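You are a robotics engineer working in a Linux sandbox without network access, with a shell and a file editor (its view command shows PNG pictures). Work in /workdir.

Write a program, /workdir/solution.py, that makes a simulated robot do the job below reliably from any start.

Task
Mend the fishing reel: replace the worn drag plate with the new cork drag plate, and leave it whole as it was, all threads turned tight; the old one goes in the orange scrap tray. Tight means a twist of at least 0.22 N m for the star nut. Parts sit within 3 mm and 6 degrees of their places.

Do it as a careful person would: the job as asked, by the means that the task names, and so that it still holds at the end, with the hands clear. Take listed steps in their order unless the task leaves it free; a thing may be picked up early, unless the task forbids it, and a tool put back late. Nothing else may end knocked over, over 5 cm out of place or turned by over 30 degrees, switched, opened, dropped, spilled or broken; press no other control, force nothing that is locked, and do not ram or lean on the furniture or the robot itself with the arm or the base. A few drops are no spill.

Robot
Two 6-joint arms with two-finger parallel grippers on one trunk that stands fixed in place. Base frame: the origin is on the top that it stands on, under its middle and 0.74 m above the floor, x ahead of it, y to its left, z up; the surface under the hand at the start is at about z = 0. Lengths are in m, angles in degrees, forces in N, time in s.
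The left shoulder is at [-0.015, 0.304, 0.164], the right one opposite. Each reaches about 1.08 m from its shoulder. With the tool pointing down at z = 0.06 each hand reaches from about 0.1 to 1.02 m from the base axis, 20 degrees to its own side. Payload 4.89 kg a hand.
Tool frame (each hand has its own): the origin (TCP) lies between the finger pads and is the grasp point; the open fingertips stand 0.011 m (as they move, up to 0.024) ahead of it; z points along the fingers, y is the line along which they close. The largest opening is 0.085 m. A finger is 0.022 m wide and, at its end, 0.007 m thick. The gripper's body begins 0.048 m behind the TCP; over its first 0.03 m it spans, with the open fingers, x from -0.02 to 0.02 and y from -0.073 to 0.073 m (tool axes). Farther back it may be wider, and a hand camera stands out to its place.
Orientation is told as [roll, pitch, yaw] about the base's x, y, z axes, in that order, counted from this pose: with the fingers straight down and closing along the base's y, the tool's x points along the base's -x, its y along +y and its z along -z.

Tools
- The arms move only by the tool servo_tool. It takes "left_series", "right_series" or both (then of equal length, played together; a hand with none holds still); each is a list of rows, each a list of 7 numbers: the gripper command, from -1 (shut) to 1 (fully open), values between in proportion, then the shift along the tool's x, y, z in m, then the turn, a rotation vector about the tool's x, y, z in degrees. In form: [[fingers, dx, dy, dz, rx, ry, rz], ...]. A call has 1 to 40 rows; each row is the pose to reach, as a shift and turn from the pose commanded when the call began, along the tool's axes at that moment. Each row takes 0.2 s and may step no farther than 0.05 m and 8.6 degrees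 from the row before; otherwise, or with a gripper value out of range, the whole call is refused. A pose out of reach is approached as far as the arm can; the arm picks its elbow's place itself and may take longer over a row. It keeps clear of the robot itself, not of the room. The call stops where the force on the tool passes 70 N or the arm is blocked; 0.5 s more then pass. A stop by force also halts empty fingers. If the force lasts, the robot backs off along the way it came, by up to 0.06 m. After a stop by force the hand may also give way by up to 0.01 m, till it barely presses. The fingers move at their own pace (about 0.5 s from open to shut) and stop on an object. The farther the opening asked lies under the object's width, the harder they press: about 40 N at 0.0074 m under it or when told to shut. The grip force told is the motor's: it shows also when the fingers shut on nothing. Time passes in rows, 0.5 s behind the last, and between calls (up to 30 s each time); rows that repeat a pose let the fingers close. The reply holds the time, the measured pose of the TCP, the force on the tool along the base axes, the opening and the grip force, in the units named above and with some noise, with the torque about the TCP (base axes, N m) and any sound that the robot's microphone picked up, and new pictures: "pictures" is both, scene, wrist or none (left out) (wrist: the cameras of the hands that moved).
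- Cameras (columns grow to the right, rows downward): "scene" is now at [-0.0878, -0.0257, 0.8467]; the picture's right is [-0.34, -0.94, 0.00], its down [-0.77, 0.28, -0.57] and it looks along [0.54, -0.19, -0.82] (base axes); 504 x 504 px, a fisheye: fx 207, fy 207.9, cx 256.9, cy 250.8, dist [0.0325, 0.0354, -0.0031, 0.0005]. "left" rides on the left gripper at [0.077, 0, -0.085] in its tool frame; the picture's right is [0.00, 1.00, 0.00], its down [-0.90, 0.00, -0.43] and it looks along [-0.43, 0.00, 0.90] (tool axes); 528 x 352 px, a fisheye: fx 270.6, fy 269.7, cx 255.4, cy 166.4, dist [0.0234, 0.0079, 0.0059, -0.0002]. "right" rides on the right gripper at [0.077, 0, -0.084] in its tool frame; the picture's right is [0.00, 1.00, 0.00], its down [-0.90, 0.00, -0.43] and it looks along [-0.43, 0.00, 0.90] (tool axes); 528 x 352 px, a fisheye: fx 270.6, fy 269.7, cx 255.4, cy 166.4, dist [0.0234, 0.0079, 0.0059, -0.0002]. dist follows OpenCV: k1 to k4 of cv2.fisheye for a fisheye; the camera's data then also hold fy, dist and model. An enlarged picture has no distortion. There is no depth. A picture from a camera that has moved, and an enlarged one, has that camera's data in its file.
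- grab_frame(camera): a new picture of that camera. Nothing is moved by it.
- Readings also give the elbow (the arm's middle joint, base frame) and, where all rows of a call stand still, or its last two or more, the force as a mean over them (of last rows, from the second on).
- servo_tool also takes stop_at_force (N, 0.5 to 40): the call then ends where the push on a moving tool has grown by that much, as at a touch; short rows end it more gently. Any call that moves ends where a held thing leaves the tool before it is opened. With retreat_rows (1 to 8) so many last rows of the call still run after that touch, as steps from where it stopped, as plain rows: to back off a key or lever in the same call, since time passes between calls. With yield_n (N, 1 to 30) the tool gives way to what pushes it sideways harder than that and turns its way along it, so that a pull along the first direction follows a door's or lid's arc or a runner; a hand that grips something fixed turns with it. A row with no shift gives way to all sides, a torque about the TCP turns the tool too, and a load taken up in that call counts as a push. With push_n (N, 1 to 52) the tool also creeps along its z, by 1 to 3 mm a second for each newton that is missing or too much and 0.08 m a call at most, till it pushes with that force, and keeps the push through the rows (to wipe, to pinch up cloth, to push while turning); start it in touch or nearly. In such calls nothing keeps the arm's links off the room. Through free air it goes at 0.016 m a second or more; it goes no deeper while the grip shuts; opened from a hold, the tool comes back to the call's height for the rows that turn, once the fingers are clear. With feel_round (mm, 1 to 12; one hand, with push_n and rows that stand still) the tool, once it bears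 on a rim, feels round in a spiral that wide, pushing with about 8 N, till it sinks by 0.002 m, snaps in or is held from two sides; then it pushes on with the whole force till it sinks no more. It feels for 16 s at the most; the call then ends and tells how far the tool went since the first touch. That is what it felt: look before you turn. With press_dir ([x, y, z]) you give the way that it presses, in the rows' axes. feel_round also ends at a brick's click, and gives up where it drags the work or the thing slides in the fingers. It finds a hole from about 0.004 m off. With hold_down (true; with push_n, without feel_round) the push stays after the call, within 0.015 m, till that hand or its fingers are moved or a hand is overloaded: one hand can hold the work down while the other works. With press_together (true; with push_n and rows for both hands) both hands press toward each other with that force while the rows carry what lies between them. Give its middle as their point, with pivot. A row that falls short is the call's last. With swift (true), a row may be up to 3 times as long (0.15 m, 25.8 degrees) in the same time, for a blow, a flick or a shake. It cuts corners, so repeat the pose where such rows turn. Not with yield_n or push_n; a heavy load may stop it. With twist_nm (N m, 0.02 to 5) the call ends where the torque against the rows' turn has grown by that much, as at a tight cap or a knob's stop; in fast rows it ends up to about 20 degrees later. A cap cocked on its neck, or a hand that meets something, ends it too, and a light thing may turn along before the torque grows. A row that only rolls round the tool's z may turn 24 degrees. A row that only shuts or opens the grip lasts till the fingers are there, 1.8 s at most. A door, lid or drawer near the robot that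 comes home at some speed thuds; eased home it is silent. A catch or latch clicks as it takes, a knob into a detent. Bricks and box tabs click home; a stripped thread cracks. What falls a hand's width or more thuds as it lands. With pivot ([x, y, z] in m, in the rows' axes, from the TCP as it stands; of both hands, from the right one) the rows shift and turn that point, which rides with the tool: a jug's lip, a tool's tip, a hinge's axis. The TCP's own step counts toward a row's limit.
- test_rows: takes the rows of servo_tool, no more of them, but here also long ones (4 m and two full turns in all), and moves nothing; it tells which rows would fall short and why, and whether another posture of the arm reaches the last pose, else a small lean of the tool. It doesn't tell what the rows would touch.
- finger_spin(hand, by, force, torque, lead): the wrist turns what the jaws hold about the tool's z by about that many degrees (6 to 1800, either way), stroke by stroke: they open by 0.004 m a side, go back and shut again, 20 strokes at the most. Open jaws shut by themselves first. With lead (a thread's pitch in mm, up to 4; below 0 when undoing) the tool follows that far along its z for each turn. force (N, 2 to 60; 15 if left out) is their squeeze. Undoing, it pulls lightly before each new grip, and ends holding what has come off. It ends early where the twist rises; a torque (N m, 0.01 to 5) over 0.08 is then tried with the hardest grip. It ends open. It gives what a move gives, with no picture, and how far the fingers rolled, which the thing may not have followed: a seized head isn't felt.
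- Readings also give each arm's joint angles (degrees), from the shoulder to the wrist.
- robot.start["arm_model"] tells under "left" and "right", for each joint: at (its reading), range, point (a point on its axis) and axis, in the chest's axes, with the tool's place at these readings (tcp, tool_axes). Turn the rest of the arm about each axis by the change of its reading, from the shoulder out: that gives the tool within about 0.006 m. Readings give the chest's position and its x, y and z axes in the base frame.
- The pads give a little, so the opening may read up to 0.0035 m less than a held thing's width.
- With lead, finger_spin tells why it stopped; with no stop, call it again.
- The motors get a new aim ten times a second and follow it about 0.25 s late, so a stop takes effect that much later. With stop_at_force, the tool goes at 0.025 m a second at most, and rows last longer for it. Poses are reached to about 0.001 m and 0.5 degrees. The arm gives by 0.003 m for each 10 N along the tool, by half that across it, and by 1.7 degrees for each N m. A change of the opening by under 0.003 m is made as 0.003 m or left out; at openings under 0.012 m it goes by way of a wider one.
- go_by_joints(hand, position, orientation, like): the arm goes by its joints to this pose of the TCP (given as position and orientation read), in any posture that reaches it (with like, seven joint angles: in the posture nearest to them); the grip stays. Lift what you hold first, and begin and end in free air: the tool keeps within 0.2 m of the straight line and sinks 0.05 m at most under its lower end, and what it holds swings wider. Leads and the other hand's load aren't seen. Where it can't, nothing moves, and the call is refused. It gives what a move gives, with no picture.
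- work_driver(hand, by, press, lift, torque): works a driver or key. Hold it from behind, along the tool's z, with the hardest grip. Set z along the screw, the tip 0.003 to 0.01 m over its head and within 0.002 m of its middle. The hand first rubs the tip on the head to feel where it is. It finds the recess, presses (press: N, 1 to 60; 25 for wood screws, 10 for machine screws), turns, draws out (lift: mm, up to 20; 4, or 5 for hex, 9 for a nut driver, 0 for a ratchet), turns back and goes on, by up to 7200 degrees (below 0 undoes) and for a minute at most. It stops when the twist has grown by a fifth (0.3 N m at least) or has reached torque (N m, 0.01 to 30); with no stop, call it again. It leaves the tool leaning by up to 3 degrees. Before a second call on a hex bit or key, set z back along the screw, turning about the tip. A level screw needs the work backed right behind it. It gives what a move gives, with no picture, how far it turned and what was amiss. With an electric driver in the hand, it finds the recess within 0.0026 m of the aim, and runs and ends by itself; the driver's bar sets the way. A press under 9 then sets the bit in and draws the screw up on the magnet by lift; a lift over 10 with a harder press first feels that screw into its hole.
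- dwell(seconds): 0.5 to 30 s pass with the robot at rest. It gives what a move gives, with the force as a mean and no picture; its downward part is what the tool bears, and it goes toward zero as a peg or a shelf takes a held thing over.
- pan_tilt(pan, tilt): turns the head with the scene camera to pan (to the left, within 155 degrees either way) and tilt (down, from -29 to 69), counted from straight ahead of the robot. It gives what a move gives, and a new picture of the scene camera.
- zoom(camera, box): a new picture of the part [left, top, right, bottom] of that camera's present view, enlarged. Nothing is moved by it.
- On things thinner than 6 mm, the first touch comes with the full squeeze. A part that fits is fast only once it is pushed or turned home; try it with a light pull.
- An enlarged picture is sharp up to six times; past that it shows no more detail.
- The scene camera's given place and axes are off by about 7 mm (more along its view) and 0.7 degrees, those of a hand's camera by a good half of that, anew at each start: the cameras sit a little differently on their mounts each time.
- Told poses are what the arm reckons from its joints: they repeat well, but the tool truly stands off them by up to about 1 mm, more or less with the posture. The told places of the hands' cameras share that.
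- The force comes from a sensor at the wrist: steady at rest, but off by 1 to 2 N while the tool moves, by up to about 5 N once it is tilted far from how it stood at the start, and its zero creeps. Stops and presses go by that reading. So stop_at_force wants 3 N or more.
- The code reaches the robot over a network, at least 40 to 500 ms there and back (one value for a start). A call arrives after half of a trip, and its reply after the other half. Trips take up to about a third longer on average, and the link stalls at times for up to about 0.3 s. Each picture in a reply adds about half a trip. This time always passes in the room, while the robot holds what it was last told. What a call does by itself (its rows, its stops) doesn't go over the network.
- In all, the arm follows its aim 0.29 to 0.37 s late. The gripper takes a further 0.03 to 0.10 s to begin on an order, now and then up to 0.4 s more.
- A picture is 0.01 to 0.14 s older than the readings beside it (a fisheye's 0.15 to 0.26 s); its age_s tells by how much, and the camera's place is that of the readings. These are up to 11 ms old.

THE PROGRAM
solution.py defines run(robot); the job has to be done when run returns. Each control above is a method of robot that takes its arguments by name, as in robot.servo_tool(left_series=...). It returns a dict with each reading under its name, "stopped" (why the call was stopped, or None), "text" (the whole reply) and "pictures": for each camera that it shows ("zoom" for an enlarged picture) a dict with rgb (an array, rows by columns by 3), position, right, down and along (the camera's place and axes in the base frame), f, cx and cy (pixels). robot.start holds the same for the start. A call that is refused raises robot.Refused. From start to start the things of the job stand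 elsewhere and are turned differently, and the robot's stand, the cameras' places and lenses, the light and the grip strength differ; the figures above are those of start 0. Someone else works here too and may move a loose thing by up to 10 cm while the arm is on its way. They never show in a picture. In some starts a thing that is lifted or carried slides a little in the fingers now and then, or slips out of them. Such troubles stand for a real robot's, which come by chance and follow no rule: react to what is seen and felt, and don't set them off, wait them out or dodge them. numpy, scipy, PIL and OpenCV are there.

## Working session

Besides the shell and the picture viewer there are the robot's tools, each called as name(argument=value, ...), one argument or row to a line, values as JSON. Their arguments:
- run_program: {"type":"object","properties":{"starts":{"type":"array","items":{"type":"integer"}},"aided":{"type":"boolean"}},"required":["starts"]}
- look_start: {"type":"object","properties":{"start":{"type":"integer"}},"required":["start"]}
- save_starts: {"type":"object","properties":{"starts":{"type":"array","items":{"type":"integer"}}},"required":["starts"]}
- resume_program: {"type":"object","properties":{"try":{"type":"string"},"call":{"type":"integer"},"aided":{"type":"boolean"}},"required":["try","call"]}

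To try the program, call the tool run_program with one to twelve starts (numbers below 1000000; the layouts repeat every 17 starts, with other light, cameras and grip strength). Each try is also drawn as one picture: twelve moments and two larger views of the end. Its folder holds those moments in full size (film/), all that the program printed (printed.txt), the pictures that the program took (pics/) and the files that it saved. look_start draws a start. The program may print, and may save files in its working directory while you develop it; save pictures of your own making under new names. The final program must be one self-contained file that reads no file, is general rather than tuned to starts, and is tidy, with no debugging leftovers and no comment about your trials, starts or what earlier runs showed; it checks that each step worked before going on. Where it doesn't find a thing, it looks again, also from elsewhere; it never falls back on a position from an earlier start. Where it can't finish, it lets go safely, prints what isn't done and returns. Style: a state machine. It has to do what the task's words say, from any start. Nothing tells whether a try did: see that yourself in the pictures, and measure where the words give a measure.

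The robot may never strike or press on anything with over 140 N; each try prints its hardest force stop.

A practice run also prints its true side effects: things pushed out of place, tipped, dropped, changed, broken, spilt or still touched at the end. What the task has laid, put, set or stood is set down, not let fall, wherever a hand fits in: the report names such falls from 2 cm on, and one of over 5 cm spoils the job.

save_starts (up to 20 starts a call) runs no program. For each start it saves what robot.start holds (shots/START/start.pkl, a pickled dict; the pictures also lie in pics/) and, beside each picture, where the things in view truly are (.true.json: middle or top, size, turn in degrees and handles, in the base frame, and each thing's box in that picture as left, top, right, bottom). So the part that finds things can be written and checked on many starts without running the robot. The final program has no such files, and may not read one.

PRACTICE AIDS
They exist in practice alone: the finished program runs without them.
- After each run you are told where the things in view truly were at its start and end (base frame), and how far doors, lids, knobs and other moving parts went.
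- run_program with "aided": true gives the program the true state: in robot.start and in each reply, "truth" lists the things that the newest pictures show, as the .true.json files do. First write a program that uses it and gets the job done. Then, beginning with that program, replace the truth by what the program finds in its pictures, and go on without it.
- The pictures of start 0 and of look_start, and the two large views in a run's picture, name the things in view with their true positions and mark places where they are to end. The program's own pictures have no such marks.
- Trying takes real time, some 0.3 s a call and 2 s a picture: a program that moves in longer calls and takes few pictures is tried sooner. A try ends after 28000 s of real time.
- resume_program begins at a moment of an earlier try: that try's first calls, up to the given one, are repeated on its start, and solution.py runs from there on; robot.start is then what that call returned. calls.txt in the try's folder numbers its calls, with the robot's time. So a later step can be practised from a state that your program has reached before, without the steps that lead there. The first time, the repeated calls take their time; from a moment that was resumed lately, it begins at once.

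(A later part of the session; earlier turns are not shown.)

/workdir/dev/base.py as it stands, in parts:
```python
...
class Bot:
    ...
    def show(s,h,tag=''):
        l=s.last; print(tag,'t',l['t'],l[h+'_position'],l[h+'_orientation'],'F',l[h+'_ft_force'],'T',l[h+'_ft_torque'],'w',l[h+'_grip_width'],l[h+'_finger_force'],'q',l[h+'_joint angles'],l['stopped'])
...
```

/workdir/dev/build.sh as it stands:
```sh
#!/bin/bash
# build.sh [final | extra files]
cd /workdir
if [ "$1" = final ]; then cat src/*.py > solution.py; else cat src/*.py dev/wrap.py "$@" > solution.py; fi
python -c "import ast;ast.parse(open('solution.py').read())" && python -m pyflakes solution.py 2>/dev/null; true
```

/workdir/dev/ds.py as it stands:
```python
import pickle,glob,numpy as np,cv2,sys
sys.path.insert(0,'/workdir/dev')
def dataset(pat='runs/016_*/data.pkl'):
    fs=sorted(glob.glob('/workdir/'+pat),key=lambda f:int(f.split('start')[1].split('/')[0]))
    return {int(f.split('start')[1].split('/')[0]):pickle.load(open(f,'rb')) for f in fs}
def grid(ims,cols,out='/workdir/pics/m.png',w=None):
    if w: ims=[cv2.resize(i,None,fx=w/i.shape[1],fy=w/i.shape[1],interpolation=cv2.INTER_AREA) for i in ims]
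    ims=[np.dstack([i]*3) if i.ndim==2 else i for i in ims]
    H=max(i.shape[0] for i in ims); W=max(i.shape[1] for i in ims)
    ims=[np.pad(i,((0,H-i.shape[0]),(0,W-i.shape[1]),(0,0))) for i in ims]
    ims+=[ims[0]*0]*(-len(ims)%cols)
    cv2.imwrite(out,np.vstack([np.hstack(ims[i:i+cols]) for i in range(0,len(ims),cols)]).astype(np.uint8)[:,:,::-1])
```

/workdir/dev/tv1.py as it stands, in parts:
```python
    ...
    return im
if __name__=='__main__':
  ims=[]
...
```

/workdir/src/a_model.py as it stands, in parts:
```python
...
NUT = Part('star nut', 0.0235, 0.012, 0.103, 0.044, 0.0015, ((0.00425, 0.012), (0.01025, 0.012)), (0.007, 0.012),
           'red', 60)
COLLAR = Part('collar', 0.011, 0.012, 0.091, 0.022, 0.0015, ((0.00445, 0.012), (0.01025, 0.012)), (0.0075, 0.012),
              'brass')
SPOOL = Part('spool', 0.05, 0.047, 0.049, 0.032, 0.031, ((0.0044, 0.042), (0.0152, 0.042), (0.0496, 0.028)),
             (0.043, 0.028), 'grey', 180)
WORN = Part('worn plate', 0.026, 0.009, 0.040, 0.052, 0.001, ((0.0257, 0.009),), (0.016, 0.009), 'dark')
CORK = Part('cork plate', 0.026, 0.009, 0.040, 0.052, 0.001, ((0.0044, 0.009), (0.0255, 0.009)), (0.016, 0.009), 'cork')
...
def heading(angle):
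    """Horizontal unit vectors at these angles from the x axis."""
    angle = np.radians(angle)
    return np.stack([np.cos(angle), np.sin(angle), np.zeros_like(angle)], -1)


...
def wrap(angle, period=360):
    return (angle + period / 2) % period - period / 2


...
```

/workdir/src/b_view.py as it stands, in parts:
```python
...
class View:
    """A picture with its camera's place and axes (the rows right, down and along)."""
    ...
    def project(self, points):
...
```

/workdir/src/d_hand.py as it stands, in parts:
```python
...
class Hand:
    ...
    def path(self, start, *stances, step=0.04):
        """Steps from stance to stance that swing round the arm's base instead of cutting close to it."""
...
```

```bash
cd /workdir && L=runs/018_start1/log.txt; grep 'cam-tcp\|mount\|DEV\|  see' $L | cut -c1-150 | head -42; awk '/== put_on/{f=1} f' $L | grep -v 'regrip\|test' | sed 's/stopped in row/STOP/' | cut -c1-230 | head -24; grep TQ $L | awk '{printf "%.1f:%s ",$2,$3}'; grep -i 'sound\|crack\|click' $L | cut -c1-300
```

```text
   cam-tcp [0.2 0.0 -0.2] [ 0.1  -0.03  0.01] meas-aim [-0.8 0.3 0.1] [ 0.   0.1 -0.2]
   see1 experiment/survey/spot/see cork plate OK [163.1 -317.9 0.0] off [1.1 0.1 0.0] edge 0.66 col 1.00 yaw 0.0
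   cam-tcp [-0.2 0.1 -0.1] [ 0.07 -0.04 -0.  ] meas-aim [-0.2 -0.2 0.2] [ 0.1 -0.1 -0. ]
   cam-tcp [-1.4 -0.5 0.1] [-0.01  0.11  0.06] meas-aim [-0.5 0.7 0.7] [ 0.1 -0.1  0.1]
   cam-tcp [0.1 0.2 -0.1] [-0.01 -0.05 -0.02] meas-aim [-0.3 0.2 0.1] [ 0.  0. -0.]
   cam-tcp [-0.9 1.0 0.0] [0.14 0.08 0.03] meas-aim [0.0 0.5 0.3] [ 0.2  0.1 -0.1]
   mount [-2.9 0.1 -2.5] [-0.11  0.23  0.22] [251.5 -172.9 0.0] 314.93 misfit 0.103
   mount [-2.8 0.3 -2.5] [-0.16  0.25  0.2 ] [251.5 -172.9 0.0] 314.92 misfit 0.111
DEV arrive [-0.4 0.5 -0.1] [-0.2 -0.1 -0. ]
DEV  dwell [-0.4 0.4 0.0] [-0.2 -0.1 -0.1]
DEV  dwell [-0.4 0.4 0.0] [-0.2 -0.1 -0.1]
DEV  dwell [-0.4 0.4 0.0] [-0.2 -0.1 -0.1]
DEV  dwell [-0.4 0.4 0.0] [-0.2 -0.1 -0.1]
DEV  step [-0.7 0.4 0.0] [0.0 0.0 0.0]
DEV  step [0.6 0.1 0.0] [0.0 0.0 0.0]
DEV  step [0.3 0.1 0.0] [0.0 0.0 0.0]
DEV arrive [0.1 0.6 0.4] [ 0.3 -0.1 -0. ]
DEV  dwell [0.2 0.6 0.4] [ 0.3  0.  -0. ]
DEV  dwell [0.2 0.6 0.4] [ 0.3  0.  -0. ]
DEV  dwell [0.2 0.6 0.4] [ 0.3  0.  -0.1]
DEV  dwell [0.2 0.6 0.4] [ 0.3  0.  -0. ]
DEV  step [0.5 -0.7 0.0] [0.5 -1.5 0.1]
DEV  step [0.3 -0.5 0.0] [0.0 0.1 0.0]
DEV  step [0.5 0.1 0.0] [0.8 -0.3 -0.1]
DEV arrive [0.1 -0.3 -0.1] [0.1 0.2 0.1]
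DEV  dwell [0.1 -0.3 -0.1] [0.1 0.2 0.1]
DEV  dwell [0.1 -0.3 -0.1] [0.1 0.2 0.1]
DEV  dwell [0.1 -0.2 -0.1] [0.1 0.2 0.1]
DEV  dwell [0.1 -0.2 -0.1] [0.1 0.2 0.1]
DEV  step [-0.5 0.2 0.0] [-0.8 1.1 0.0]
DEV  step [0.2 0.2 0.0] [0.0 -0.1 0.0]
DEV  step [-0.2 0.7 0.0] [0.0 0.0 0.0]
   cam-tcp [-1.2 -0.2 -0.0] [-0.09  0.14  0.02] meas-aim [-0.0 0.7 0.6] [-0.2  0.  -0. ]
   see2 experiment/unscrew/grip_on_spindle/see_on_spindle/see star nut OK [251.3 -172.8 103.2] off [-0.2 0.1 -5.5] edge 0.56 col 1.00 yaw 14.9
   cam-tcp [-1.4 0.6 0.2] [0.1  0.18 0.03] meas-aim [-0.4 0.0 -1.0] [0.1 0.  0.3]
   see3 experiment/lift_off/check_hold star nut OK [251.1 -172.8 128.8] off [-0.2 0.2 0.0] edge 0.63 col 1.00 yaw 11.6
   cam-tcp [-1.3 0.3 -0.1] [ 0.09  0.13 -0.03] meas-aim [-0.4 0.2 0.0] [ 0.1 -0.1  0.2]
   see4 experiment/check_hold star nut OK [251.1 -172.8 110.5] off [0.0 0.0 0.0] edge 0.73 col 1.00 yaw -0.2
142 289.0 experiment/spin 25 {'twist_nm': 0.12} [251.1 -172.5 126.5] [-0.1, -0.1, 108.3] F [2.3, 0.5, -0.7] T [0.11, 0.4, -0.18] w44.1 f32 j-81 stoppe
   cam-tcp [-0.4 -0.2 -0.1] [-0.08  0.05 -0.02] meas-aim [0.3 0.1 0.3] [ 0.  -0.1 -0.3]
   see5 experiment/see_on_spindle/see star nut OK [250.2 -172.9 105.9] off [-1.3 0.1 -2.9] edge 0.58 col 1.00 yaw 12.1
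== put_on star nut call 99
101 184.0 experiment/put_on/arrive/travel/go 5  [251.3 -172.9 153.6] [0.0, 0.0, -179.8] F [1.0, 0.4, -0.7] T [-0.05, 0.15, 0.0] w44.1 f31 j-153  
102 185.2 experiment/put_on/settle/go 2  [251.3 -172.9 153.6] [0.0, 0.0, -179.8] F [1.0, 0.0, -0.9] T [0.01, 0.17, 0.0] w44.1 f32 j-153  
103 187.4 experiment/put_on/lift 9 {'stop_at_force': 4.0} [251.1 -172.9 134.3] [0.1, -0.1, -179.8] F [1.3, 0.2, 0.6] T [-0.04, 0.19, 0.01] w44.1 f31 j-153 STOP 8 (right hand): the force on the tool changed by as much as was asked;
   cam-tcp [-1.3 0.3 -0.1] [ 0.09  0.13 -0.03] meas-aim [-0.4 0.2 0.0] [ 0.1 -0.1  0.2]
   see4 experiment/check_hold star nut OK [251.1 -172.8 110.5] off [0.0 0.0 0.0] edge 0.73 col 1.00 yaw -0.2
105 193.9 experiment/spin 27 {'twist_nm': 0.12, 'push_n': 4} [251.2 -173.0 133.4] [0.1, 0.0, -138.0] F [-0.2, -0.1, 1.8] T [-0.03, 0.16, 0.03] w44.1 f32 j165  
106 195.2 experiment/lift 3 {'stop_at_force': 4} [251.2 -173.0 133.4] [0.1, 0.0, -138.0] F [0.8, 0.2, -0.7] T [-0.04, 0.16, 0.0] w44.1 f32 j165 STOP 3 (right hand): the force on the tool changed by as much as was asked; the comman
111 208.7 experiment/spin 25 {'twist_nm': 0.12, 'push_n': 4} [251.3 -173.0 132.1] [0.2, 0.1, -137.7] F [-1.5, -1.6, 5.1] T [0.06, 0.14, 0.03] w43.5 f32 j165  
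112 210.1 experiment/lift 3 {'stop_at_force': 4} [251.3 -173.0 132.2] [0.2, 0.1, -137.7] F [0.4, -0.4, -0.9] T [0.05, 0.11, -0.01] w43.5 f32 j165 STOP 3 (right hand): the force on the tool changed by as much as was asked; the comm
117 223.8 experiment/spin 26 {'twist_nm': 0.12} [251.4 -173.0 131.0] [0.0, 0.0, -138.1] F [0.2, 0.3, -0.7] T [-0.04, 0.06, 0.04] w43.5 f32 j165  
122 237.9 experiment/spin 26 {'twist_nm': 0.12} [251.4 -173.1 130.3] [0.0, 0.1, -137.9] F [0.8, 0.3, 2.1] T [-0.07, 0.22, 0.03] w44.1 f32 j165  
127 251.4 experiment/spin 25 {'twist_nm': 0.12} [251.3 -173.2 128.7] [0.0, 0.1, -138.1] F [0.3, 0.4, -0.5] T [0.01, 0.06, 0.03] w44.1 f31 j165  
132 265.8 experiment/spin 26 {'twist_nm': 0.12} [251.4 -173.1 127.8] [0.1, 0.1, -138.0] F [1.5, 0.3, -0.3] T [0.01, 0.19, 0.01] w44.1 f32 j165  
137 279.3 experiment/spin 25 {'twist_nm': 0.12} [251.3 -173.3 126.8] [0.0, -0.1, -138.1] F [1.7, 0.6, -0.7] T [-0.06, 0.28, 0.04] w44.1 f32 j165  
142 289.0 experiment/spin 25 {'twist_nm': 0.12} [251.1 -172.5 126.5] [-0.1, -0.1, 108.3] F [2.3, 0.5, -0.7] T [0.11, 0.4, -0.18] w44.1 f32 j-81 STOP 6 (right hand): the torque grew by the amount asked; the commanded pose is now th
143 290.0 experiment/spin 1  [251.1 -172.5 126.5] [0.0, -0.1, 105.3] F [-0.3, -1.5, 2.9] T [0.1, -0.05, 0.16] w44.1 f32 j-78  
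144 291.1 experiment 0 {'seconds': 0.5} [251.1 -172.5 126.5] [-0.1, -0.2, 105.2] F [5.2, 1.2, -0.6] T [-0.04, 0.58, 0.04] w44.1 f32 j-78  
TQ 105.20000000000002 0.04
145 292.1 experiment/spin 1  [251.2 -172.5 126.4] [0.0, -0.2, 101.5] F [2.4, 0.4, -0.9] T [-0.03, 0.39, 0.3] w44.1 f32 j-75  
146 293.2 experiment 0 {'seconds': 0.5} [251.2 -172.5 126.4] [0.1, -0.2, 101.2] F [2.8, 0.7, -0.3] T [-0.06, 0.48, 0.13] w44.1 f32 j-74  
TQ 101.2 0.13
147 294.2 experiment/spin 1  [251.2 -172.6 126.4] [0.0, -0.2, 97.6] F [6.0, 1.3, -0.7] T [-0.11, 0.53, 0.24] w44.1 f32 j-71  
148 295.4 experiment 0 {'seconds': 0.5} [251.2 -172.6 126.4] [0.1, -0.2, 97.3] F [-1.1, -1.5, 2.0] T [0.0, -0.25, 0.24] w44.1 f32 j-71  
105.2:0.04 101.2:0.13 97.3:0.24 93.6:0.34 89.6:0.14 85.4:0.57 81.8:0.6 77.7:0.35 73.9:0.75 69.6:0.2 65.5:0.54 61.6:0.33 57.3:0.32 53.0:-0.06 48.9:-0.04 45.2:0.29 41.6:0.5 37.6:0.37 33.1:0.26 28.8:0.11 25.2:-0.28 20.8:0.01 16.4:-0.66 13.5:0.19 9.9:0.4 5.6:0.63 1.6:0.54 -2.7:0.04 -6.6:0.26 -10.9:0.12 
```

```bash
cd /workdir && L=runs/018_start1/log.txt; grep '^142 ' $L | cut -c150-600;  grep '^103 ' $L | cut -c180-600; awk '/^143 /{f=1} f' $L | grep -v 'TQ' | sed 's/experiment//; s/{.seconds.: 0.5}//' | cut -c1-135 | head -34; sed 's/right joints.*//' runs/017_start1/log.txt | grep '^40 \|^44 ' | cut -c1-200
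```

```text
ed in row 6 (right hand): the torque grew by the amount asked; the commanded pose is now the measured one 
hand): the force on the tool changed by as much as was asked; the commanded pose now lies on the row's line, as far along as the tool got 
143 290.0 /spin 1  [251.1 -172.5 126.5] [0.0, -0.1, 105.3] F [-0.3, -1.5, 2.9] T [0.1, -0.05, 0.16] w44.1 f32 j-78  
144 291.1  0  [251.1 -172.5 126.5] [-0.1, -0.2, 105.2] F [5.2, 1.2, -0.6] T [-0.04, 0.58, 0.04] w44.1 f32 j-78  
145 292.1 /spin 1  [251.2 -172.5 126.4] [0.0, -0.2, 101.5] F [2.4, 0.4, -0.9] T [-0.03, 0.39, 0.3] w44.1 f32 j-75  
146 293.2  0  [251.2 -172.5 126.4] [0.1, -0.2, 101.2] F [2.8, 0.7, -0.3] T [-0.06, 0.48, 0.13] w44.1 f32 j-74  
147 294.2 /spin 1  [251.2 -172.6 126.4] [0.0, -0.2, 97.6] F [6.0, 1.3, -0.7] T [-0.11, 0.53, 0.24] w44.1 f32 j-71  
148 295.4  0  [251.2 -172.6 126.4] [0.1, -0.2, 97.3] F [-1.1, -1.5, 2.0] T [0.0, -0.25, 0.24] w44.1 f32 j-71  
149 296.4 /spin 1  [251.3 -172.6 126.4] [0.1, -0.2, 93.9] F [2.0, -1.3, -0.4] T [0.19, 0.31, 0.31] w44.1 f32 j-67  
150 297.5  0  [251.3 -172.6 126.3] [0.1, -0.2, 93.6] F [-0.7, -0.8, 1.4] T [0.07, -0.07, 0.34] w44.1 f31 j-67  
151 298.5 /spin 1  [251.3 -172.6 126.3] [0.1, -0.2, 90.1] F [-0.1, -1.4, 1.0] T [0.16, 0.32, 0.46] w44.1 f32 j-63  
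152 299.7  0  [251.3 -172.6 126.3] [0.1, -0.1, 89.6] F [3.8, -0.2, -0.9] T [0.14, 0.64, 0.14] w44.1 f32 j-63  
153 300.6 /spin 1  [251.3 -172.6 126.3] [0.2, -0.1, 85.9] F [0.3, -0.4, -0.4] T [-0.15, -0.2, 0.64] w44.1 f32 j-59  
154 301.8  0  [251.4 -172.6 126.2] [0.2, -0.1, 85.4] F [-1.1, -0.6, 1.6] T [-0.13, -0.18, 0.57] w44.1 f32 j-59  
155 302.8 /spin 1  [251.4 -172.6 126.2] [0.1, 0.0, 82.2] F [1.0, -1.2, 1.3] T [0.13, 0.53, 0.6] w44.1 f32 j-55  
156 303.9  0  [251.4 -172.6 126.1] [0.2, 0.0, 81.8] F [0.7, -0.1, -0.9] T [-0.22, -0.25, 0.6] w44.1 f32 j-55  
157 304.9 /spin 1  [251.4 -172.6 126.0] [0.1, 0.0, 78.2] F [3.2, 0.4, -0.7] T [-0.25, -0.12, 0.65] w44.1 f32 j-51  
158 306.1  0  [251.6 -172.7 125.9] [0.1, 0.0, 77.7] F [1.6, -1.4, 0.5] T [0.25, 0.63, 0.35] w44.5 f32 j-51  
159 307.0 /spin 1  [251.6 -172.7 125.9] [0.1, 0.0, 74.4] F [3.6, -0.7, -0.7] T [0.07, 0.39, 0.51] w44.5 f32 j-48  
160 308.2  0  [251.6 -172.6 126.1] [0.1, 0.0, 73.9] F [1.4, 0.4, -1.0] T [0.16, 0.26, 0.75] w44.5 f32 j-47  
161 310.0 /spin 1  [251.7 -172.4 126.2] [0.1, -0.1, 69.7] F [2.3, -1.1, -0.7] T [0.26, 0.48, 0.32] w45.2 f32 j-43  
162 311.2  0  [251.7 -172.3 126.3] [0.1, -0.1, 69.6] F [2.0, -0.8, -0.7] T [0.26, 0.48, 0.2] w45.2 f32 j-43  
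163 312.2 /spin 1  [251.8 -172.1 126.3] [0.1, -0.1, 66.0] F [2.0, -0.6, -1.2] T [0.04, 0.12, 0.67] w45.6 f32 j-39  
164 313.3  0  [251.9 -172.1 126.4] [0.2, -0.1, 65.5] F [2.2, 0.5, -2.2] T [-0.04, -0.05, 0.54] w46.0 f32 j-39  
165 314.3 /spin 1  [251.5 -173.1 126.5] [0.1, -0.2, 62.2] F [1.3, -0.8, -0.9] T [-0.02, 0.14, 0.55] w46.4 f32 j-35  
166 315.5  0  [251.6 -173.0 126.7] [0.2, -0.2, 61.6] F [0.7, -1.0, -0.7] T [0.15, 0.29, 0.33] w46.4 f32 j-35  
167 316.4 /spin 1  [251.7 -172.9 126.9] [0.1, -0.2, 57.8] F [1.7, 0.0, -1.2] T [-0.06, 0.09, 0.43] w46.4 f32 j-31  
168 317.6  0  [251.8 -172.9 127.0] [0.3, -0.2, 57.3] F [1.2, 1.1, -1.2] T [0.02, 0.13, 0.32] w46.4 f32 j-31  
169 318.8 /spin 1  [251.8 -172.6 127.0] [0.2, -0.3, 53.4] F [1.3, -0.7, -0.3] T [0.08, 0.34, 0.2] w46.7 f32 j-27  
170 319.9  0  [251.8 -172.7 126.9] [0.3, -0.2, 53.0] F [1.2, -0.6, -0.4] T [-0.05, 0.17, -0.06] w46.7 f31 j-26  
171 320.9 /spin 1  [251.7 -172.6 126.9] [0.1, -0.3, 49.3] F [1.3, -0.5, -1.3] T [0.03, 0.17, 0.14] w46.4 f32 j-23  
172 322.2  0  [251.8 -172.6 127.1] [0.2, -0.3, 48.9] F [0.6, -0.2, -1.1] T [0.08, 0.33, -0.04] w46.4 f32 j-22  
173 323.2 /spin 1  [251.8 -172.5 127.2] [-0.1, -0.5, 45.6] F [4.1, -1.5, -0.5] T [-0.07, 0.11, 0.32] w46.0 f32 j-19  
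174 324.4  0  [251.8 -172.5 127.2] [-0.1, -0.5, 45.2] F [4.4, -0.6, -0.3] T [-0.06, 0.1, 0.29] w46.0 f32 j-18  
175 325.4 /spin 1  [251.9 -172.4 127.3] [-0.3, -0.6, 42.1] F [4.6, -1.7, -0.9] T [-0.03, 0.02, 0.57] w46.4 f32 j-15  
176 326.5  0  [251.9 -172.5 127.3] [-0.2, -0.6, 41.6] F [4.8, -1.2, -0.6] T [-0.13, 0.0, 0.5] w46.4 f32 j-15  
40 54.9 unscrew/spin 9 {'twist_nm': 1.5} [251.6 -172.8 127.9] [0.1, -0.2, -168.5] F [0.0, 1.4, -0.5] T [-0.27, 0.0, -0.04] w44.1 f32 j-165  
44 65.3 unscrew/spin 14 {'twist_nm': 1.5} [251.3 -172.9 129.0] [-0.1, 0.0, -168.4] F [0.2, 0.3, 0.0] T [-0.04, 0.04, -0.05] w43.5 f32 j-165  
```

```bash
cd /workdir
cat > dev/show.py <<'EOF'
import sys; sys.path.insert(0,'dev')
from ds import *
exec(''.join(open(f).read() for f in sorted(glob.glob('src/*.py'))))
PARTS={p.name:p for p in (NUT,COLLAR,SPOOL,WORN,CORK)}
def load(f):
    lens,png,pl,ax,name,guess,fr,place,ok,chain=pickle.load(open(f,'rb')); lens['rgb']=cv2.imdecode(png,1)
    return View(lens,pl,ax),PARTS.get(name,name),guess,fr,place,ok,chain
def overlay(v,part,pl,text=''):
    im=(255*(v.lens['rgb']/255.)**.7).astype(np.uint8).copy()
    for r,h in getattr(part,'rings',()):
        for u in v.project(pl+h*Z+r*heading(np.arange(0,360,15.))): cv2.circle(im,tuple(int(round(a)) for a in u),1,(255,0,255),-1)
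    cv2.putText(im,text,(4,22),0,.7,(255,255,0),2); return im
if __name__=='__main__':
    ims=[]
    for a in sys.argv[1:]:
        if 'start' in a: run=a; continue
        v,part,g,fr,pl,ok,ch=load('runs/%s/see%03d.pkl'%(run,int(a))); ims.append(overlay(v,part,pl,'%s %s %s'%(run,a,ok)))
    grid(ims,min(len(ims),4),w=400 if len(ims)>3 else 528)
EOF
python dev/show.py 017_start1 12 13 15 21 11 10 9 18
```

```text
(no output)
```

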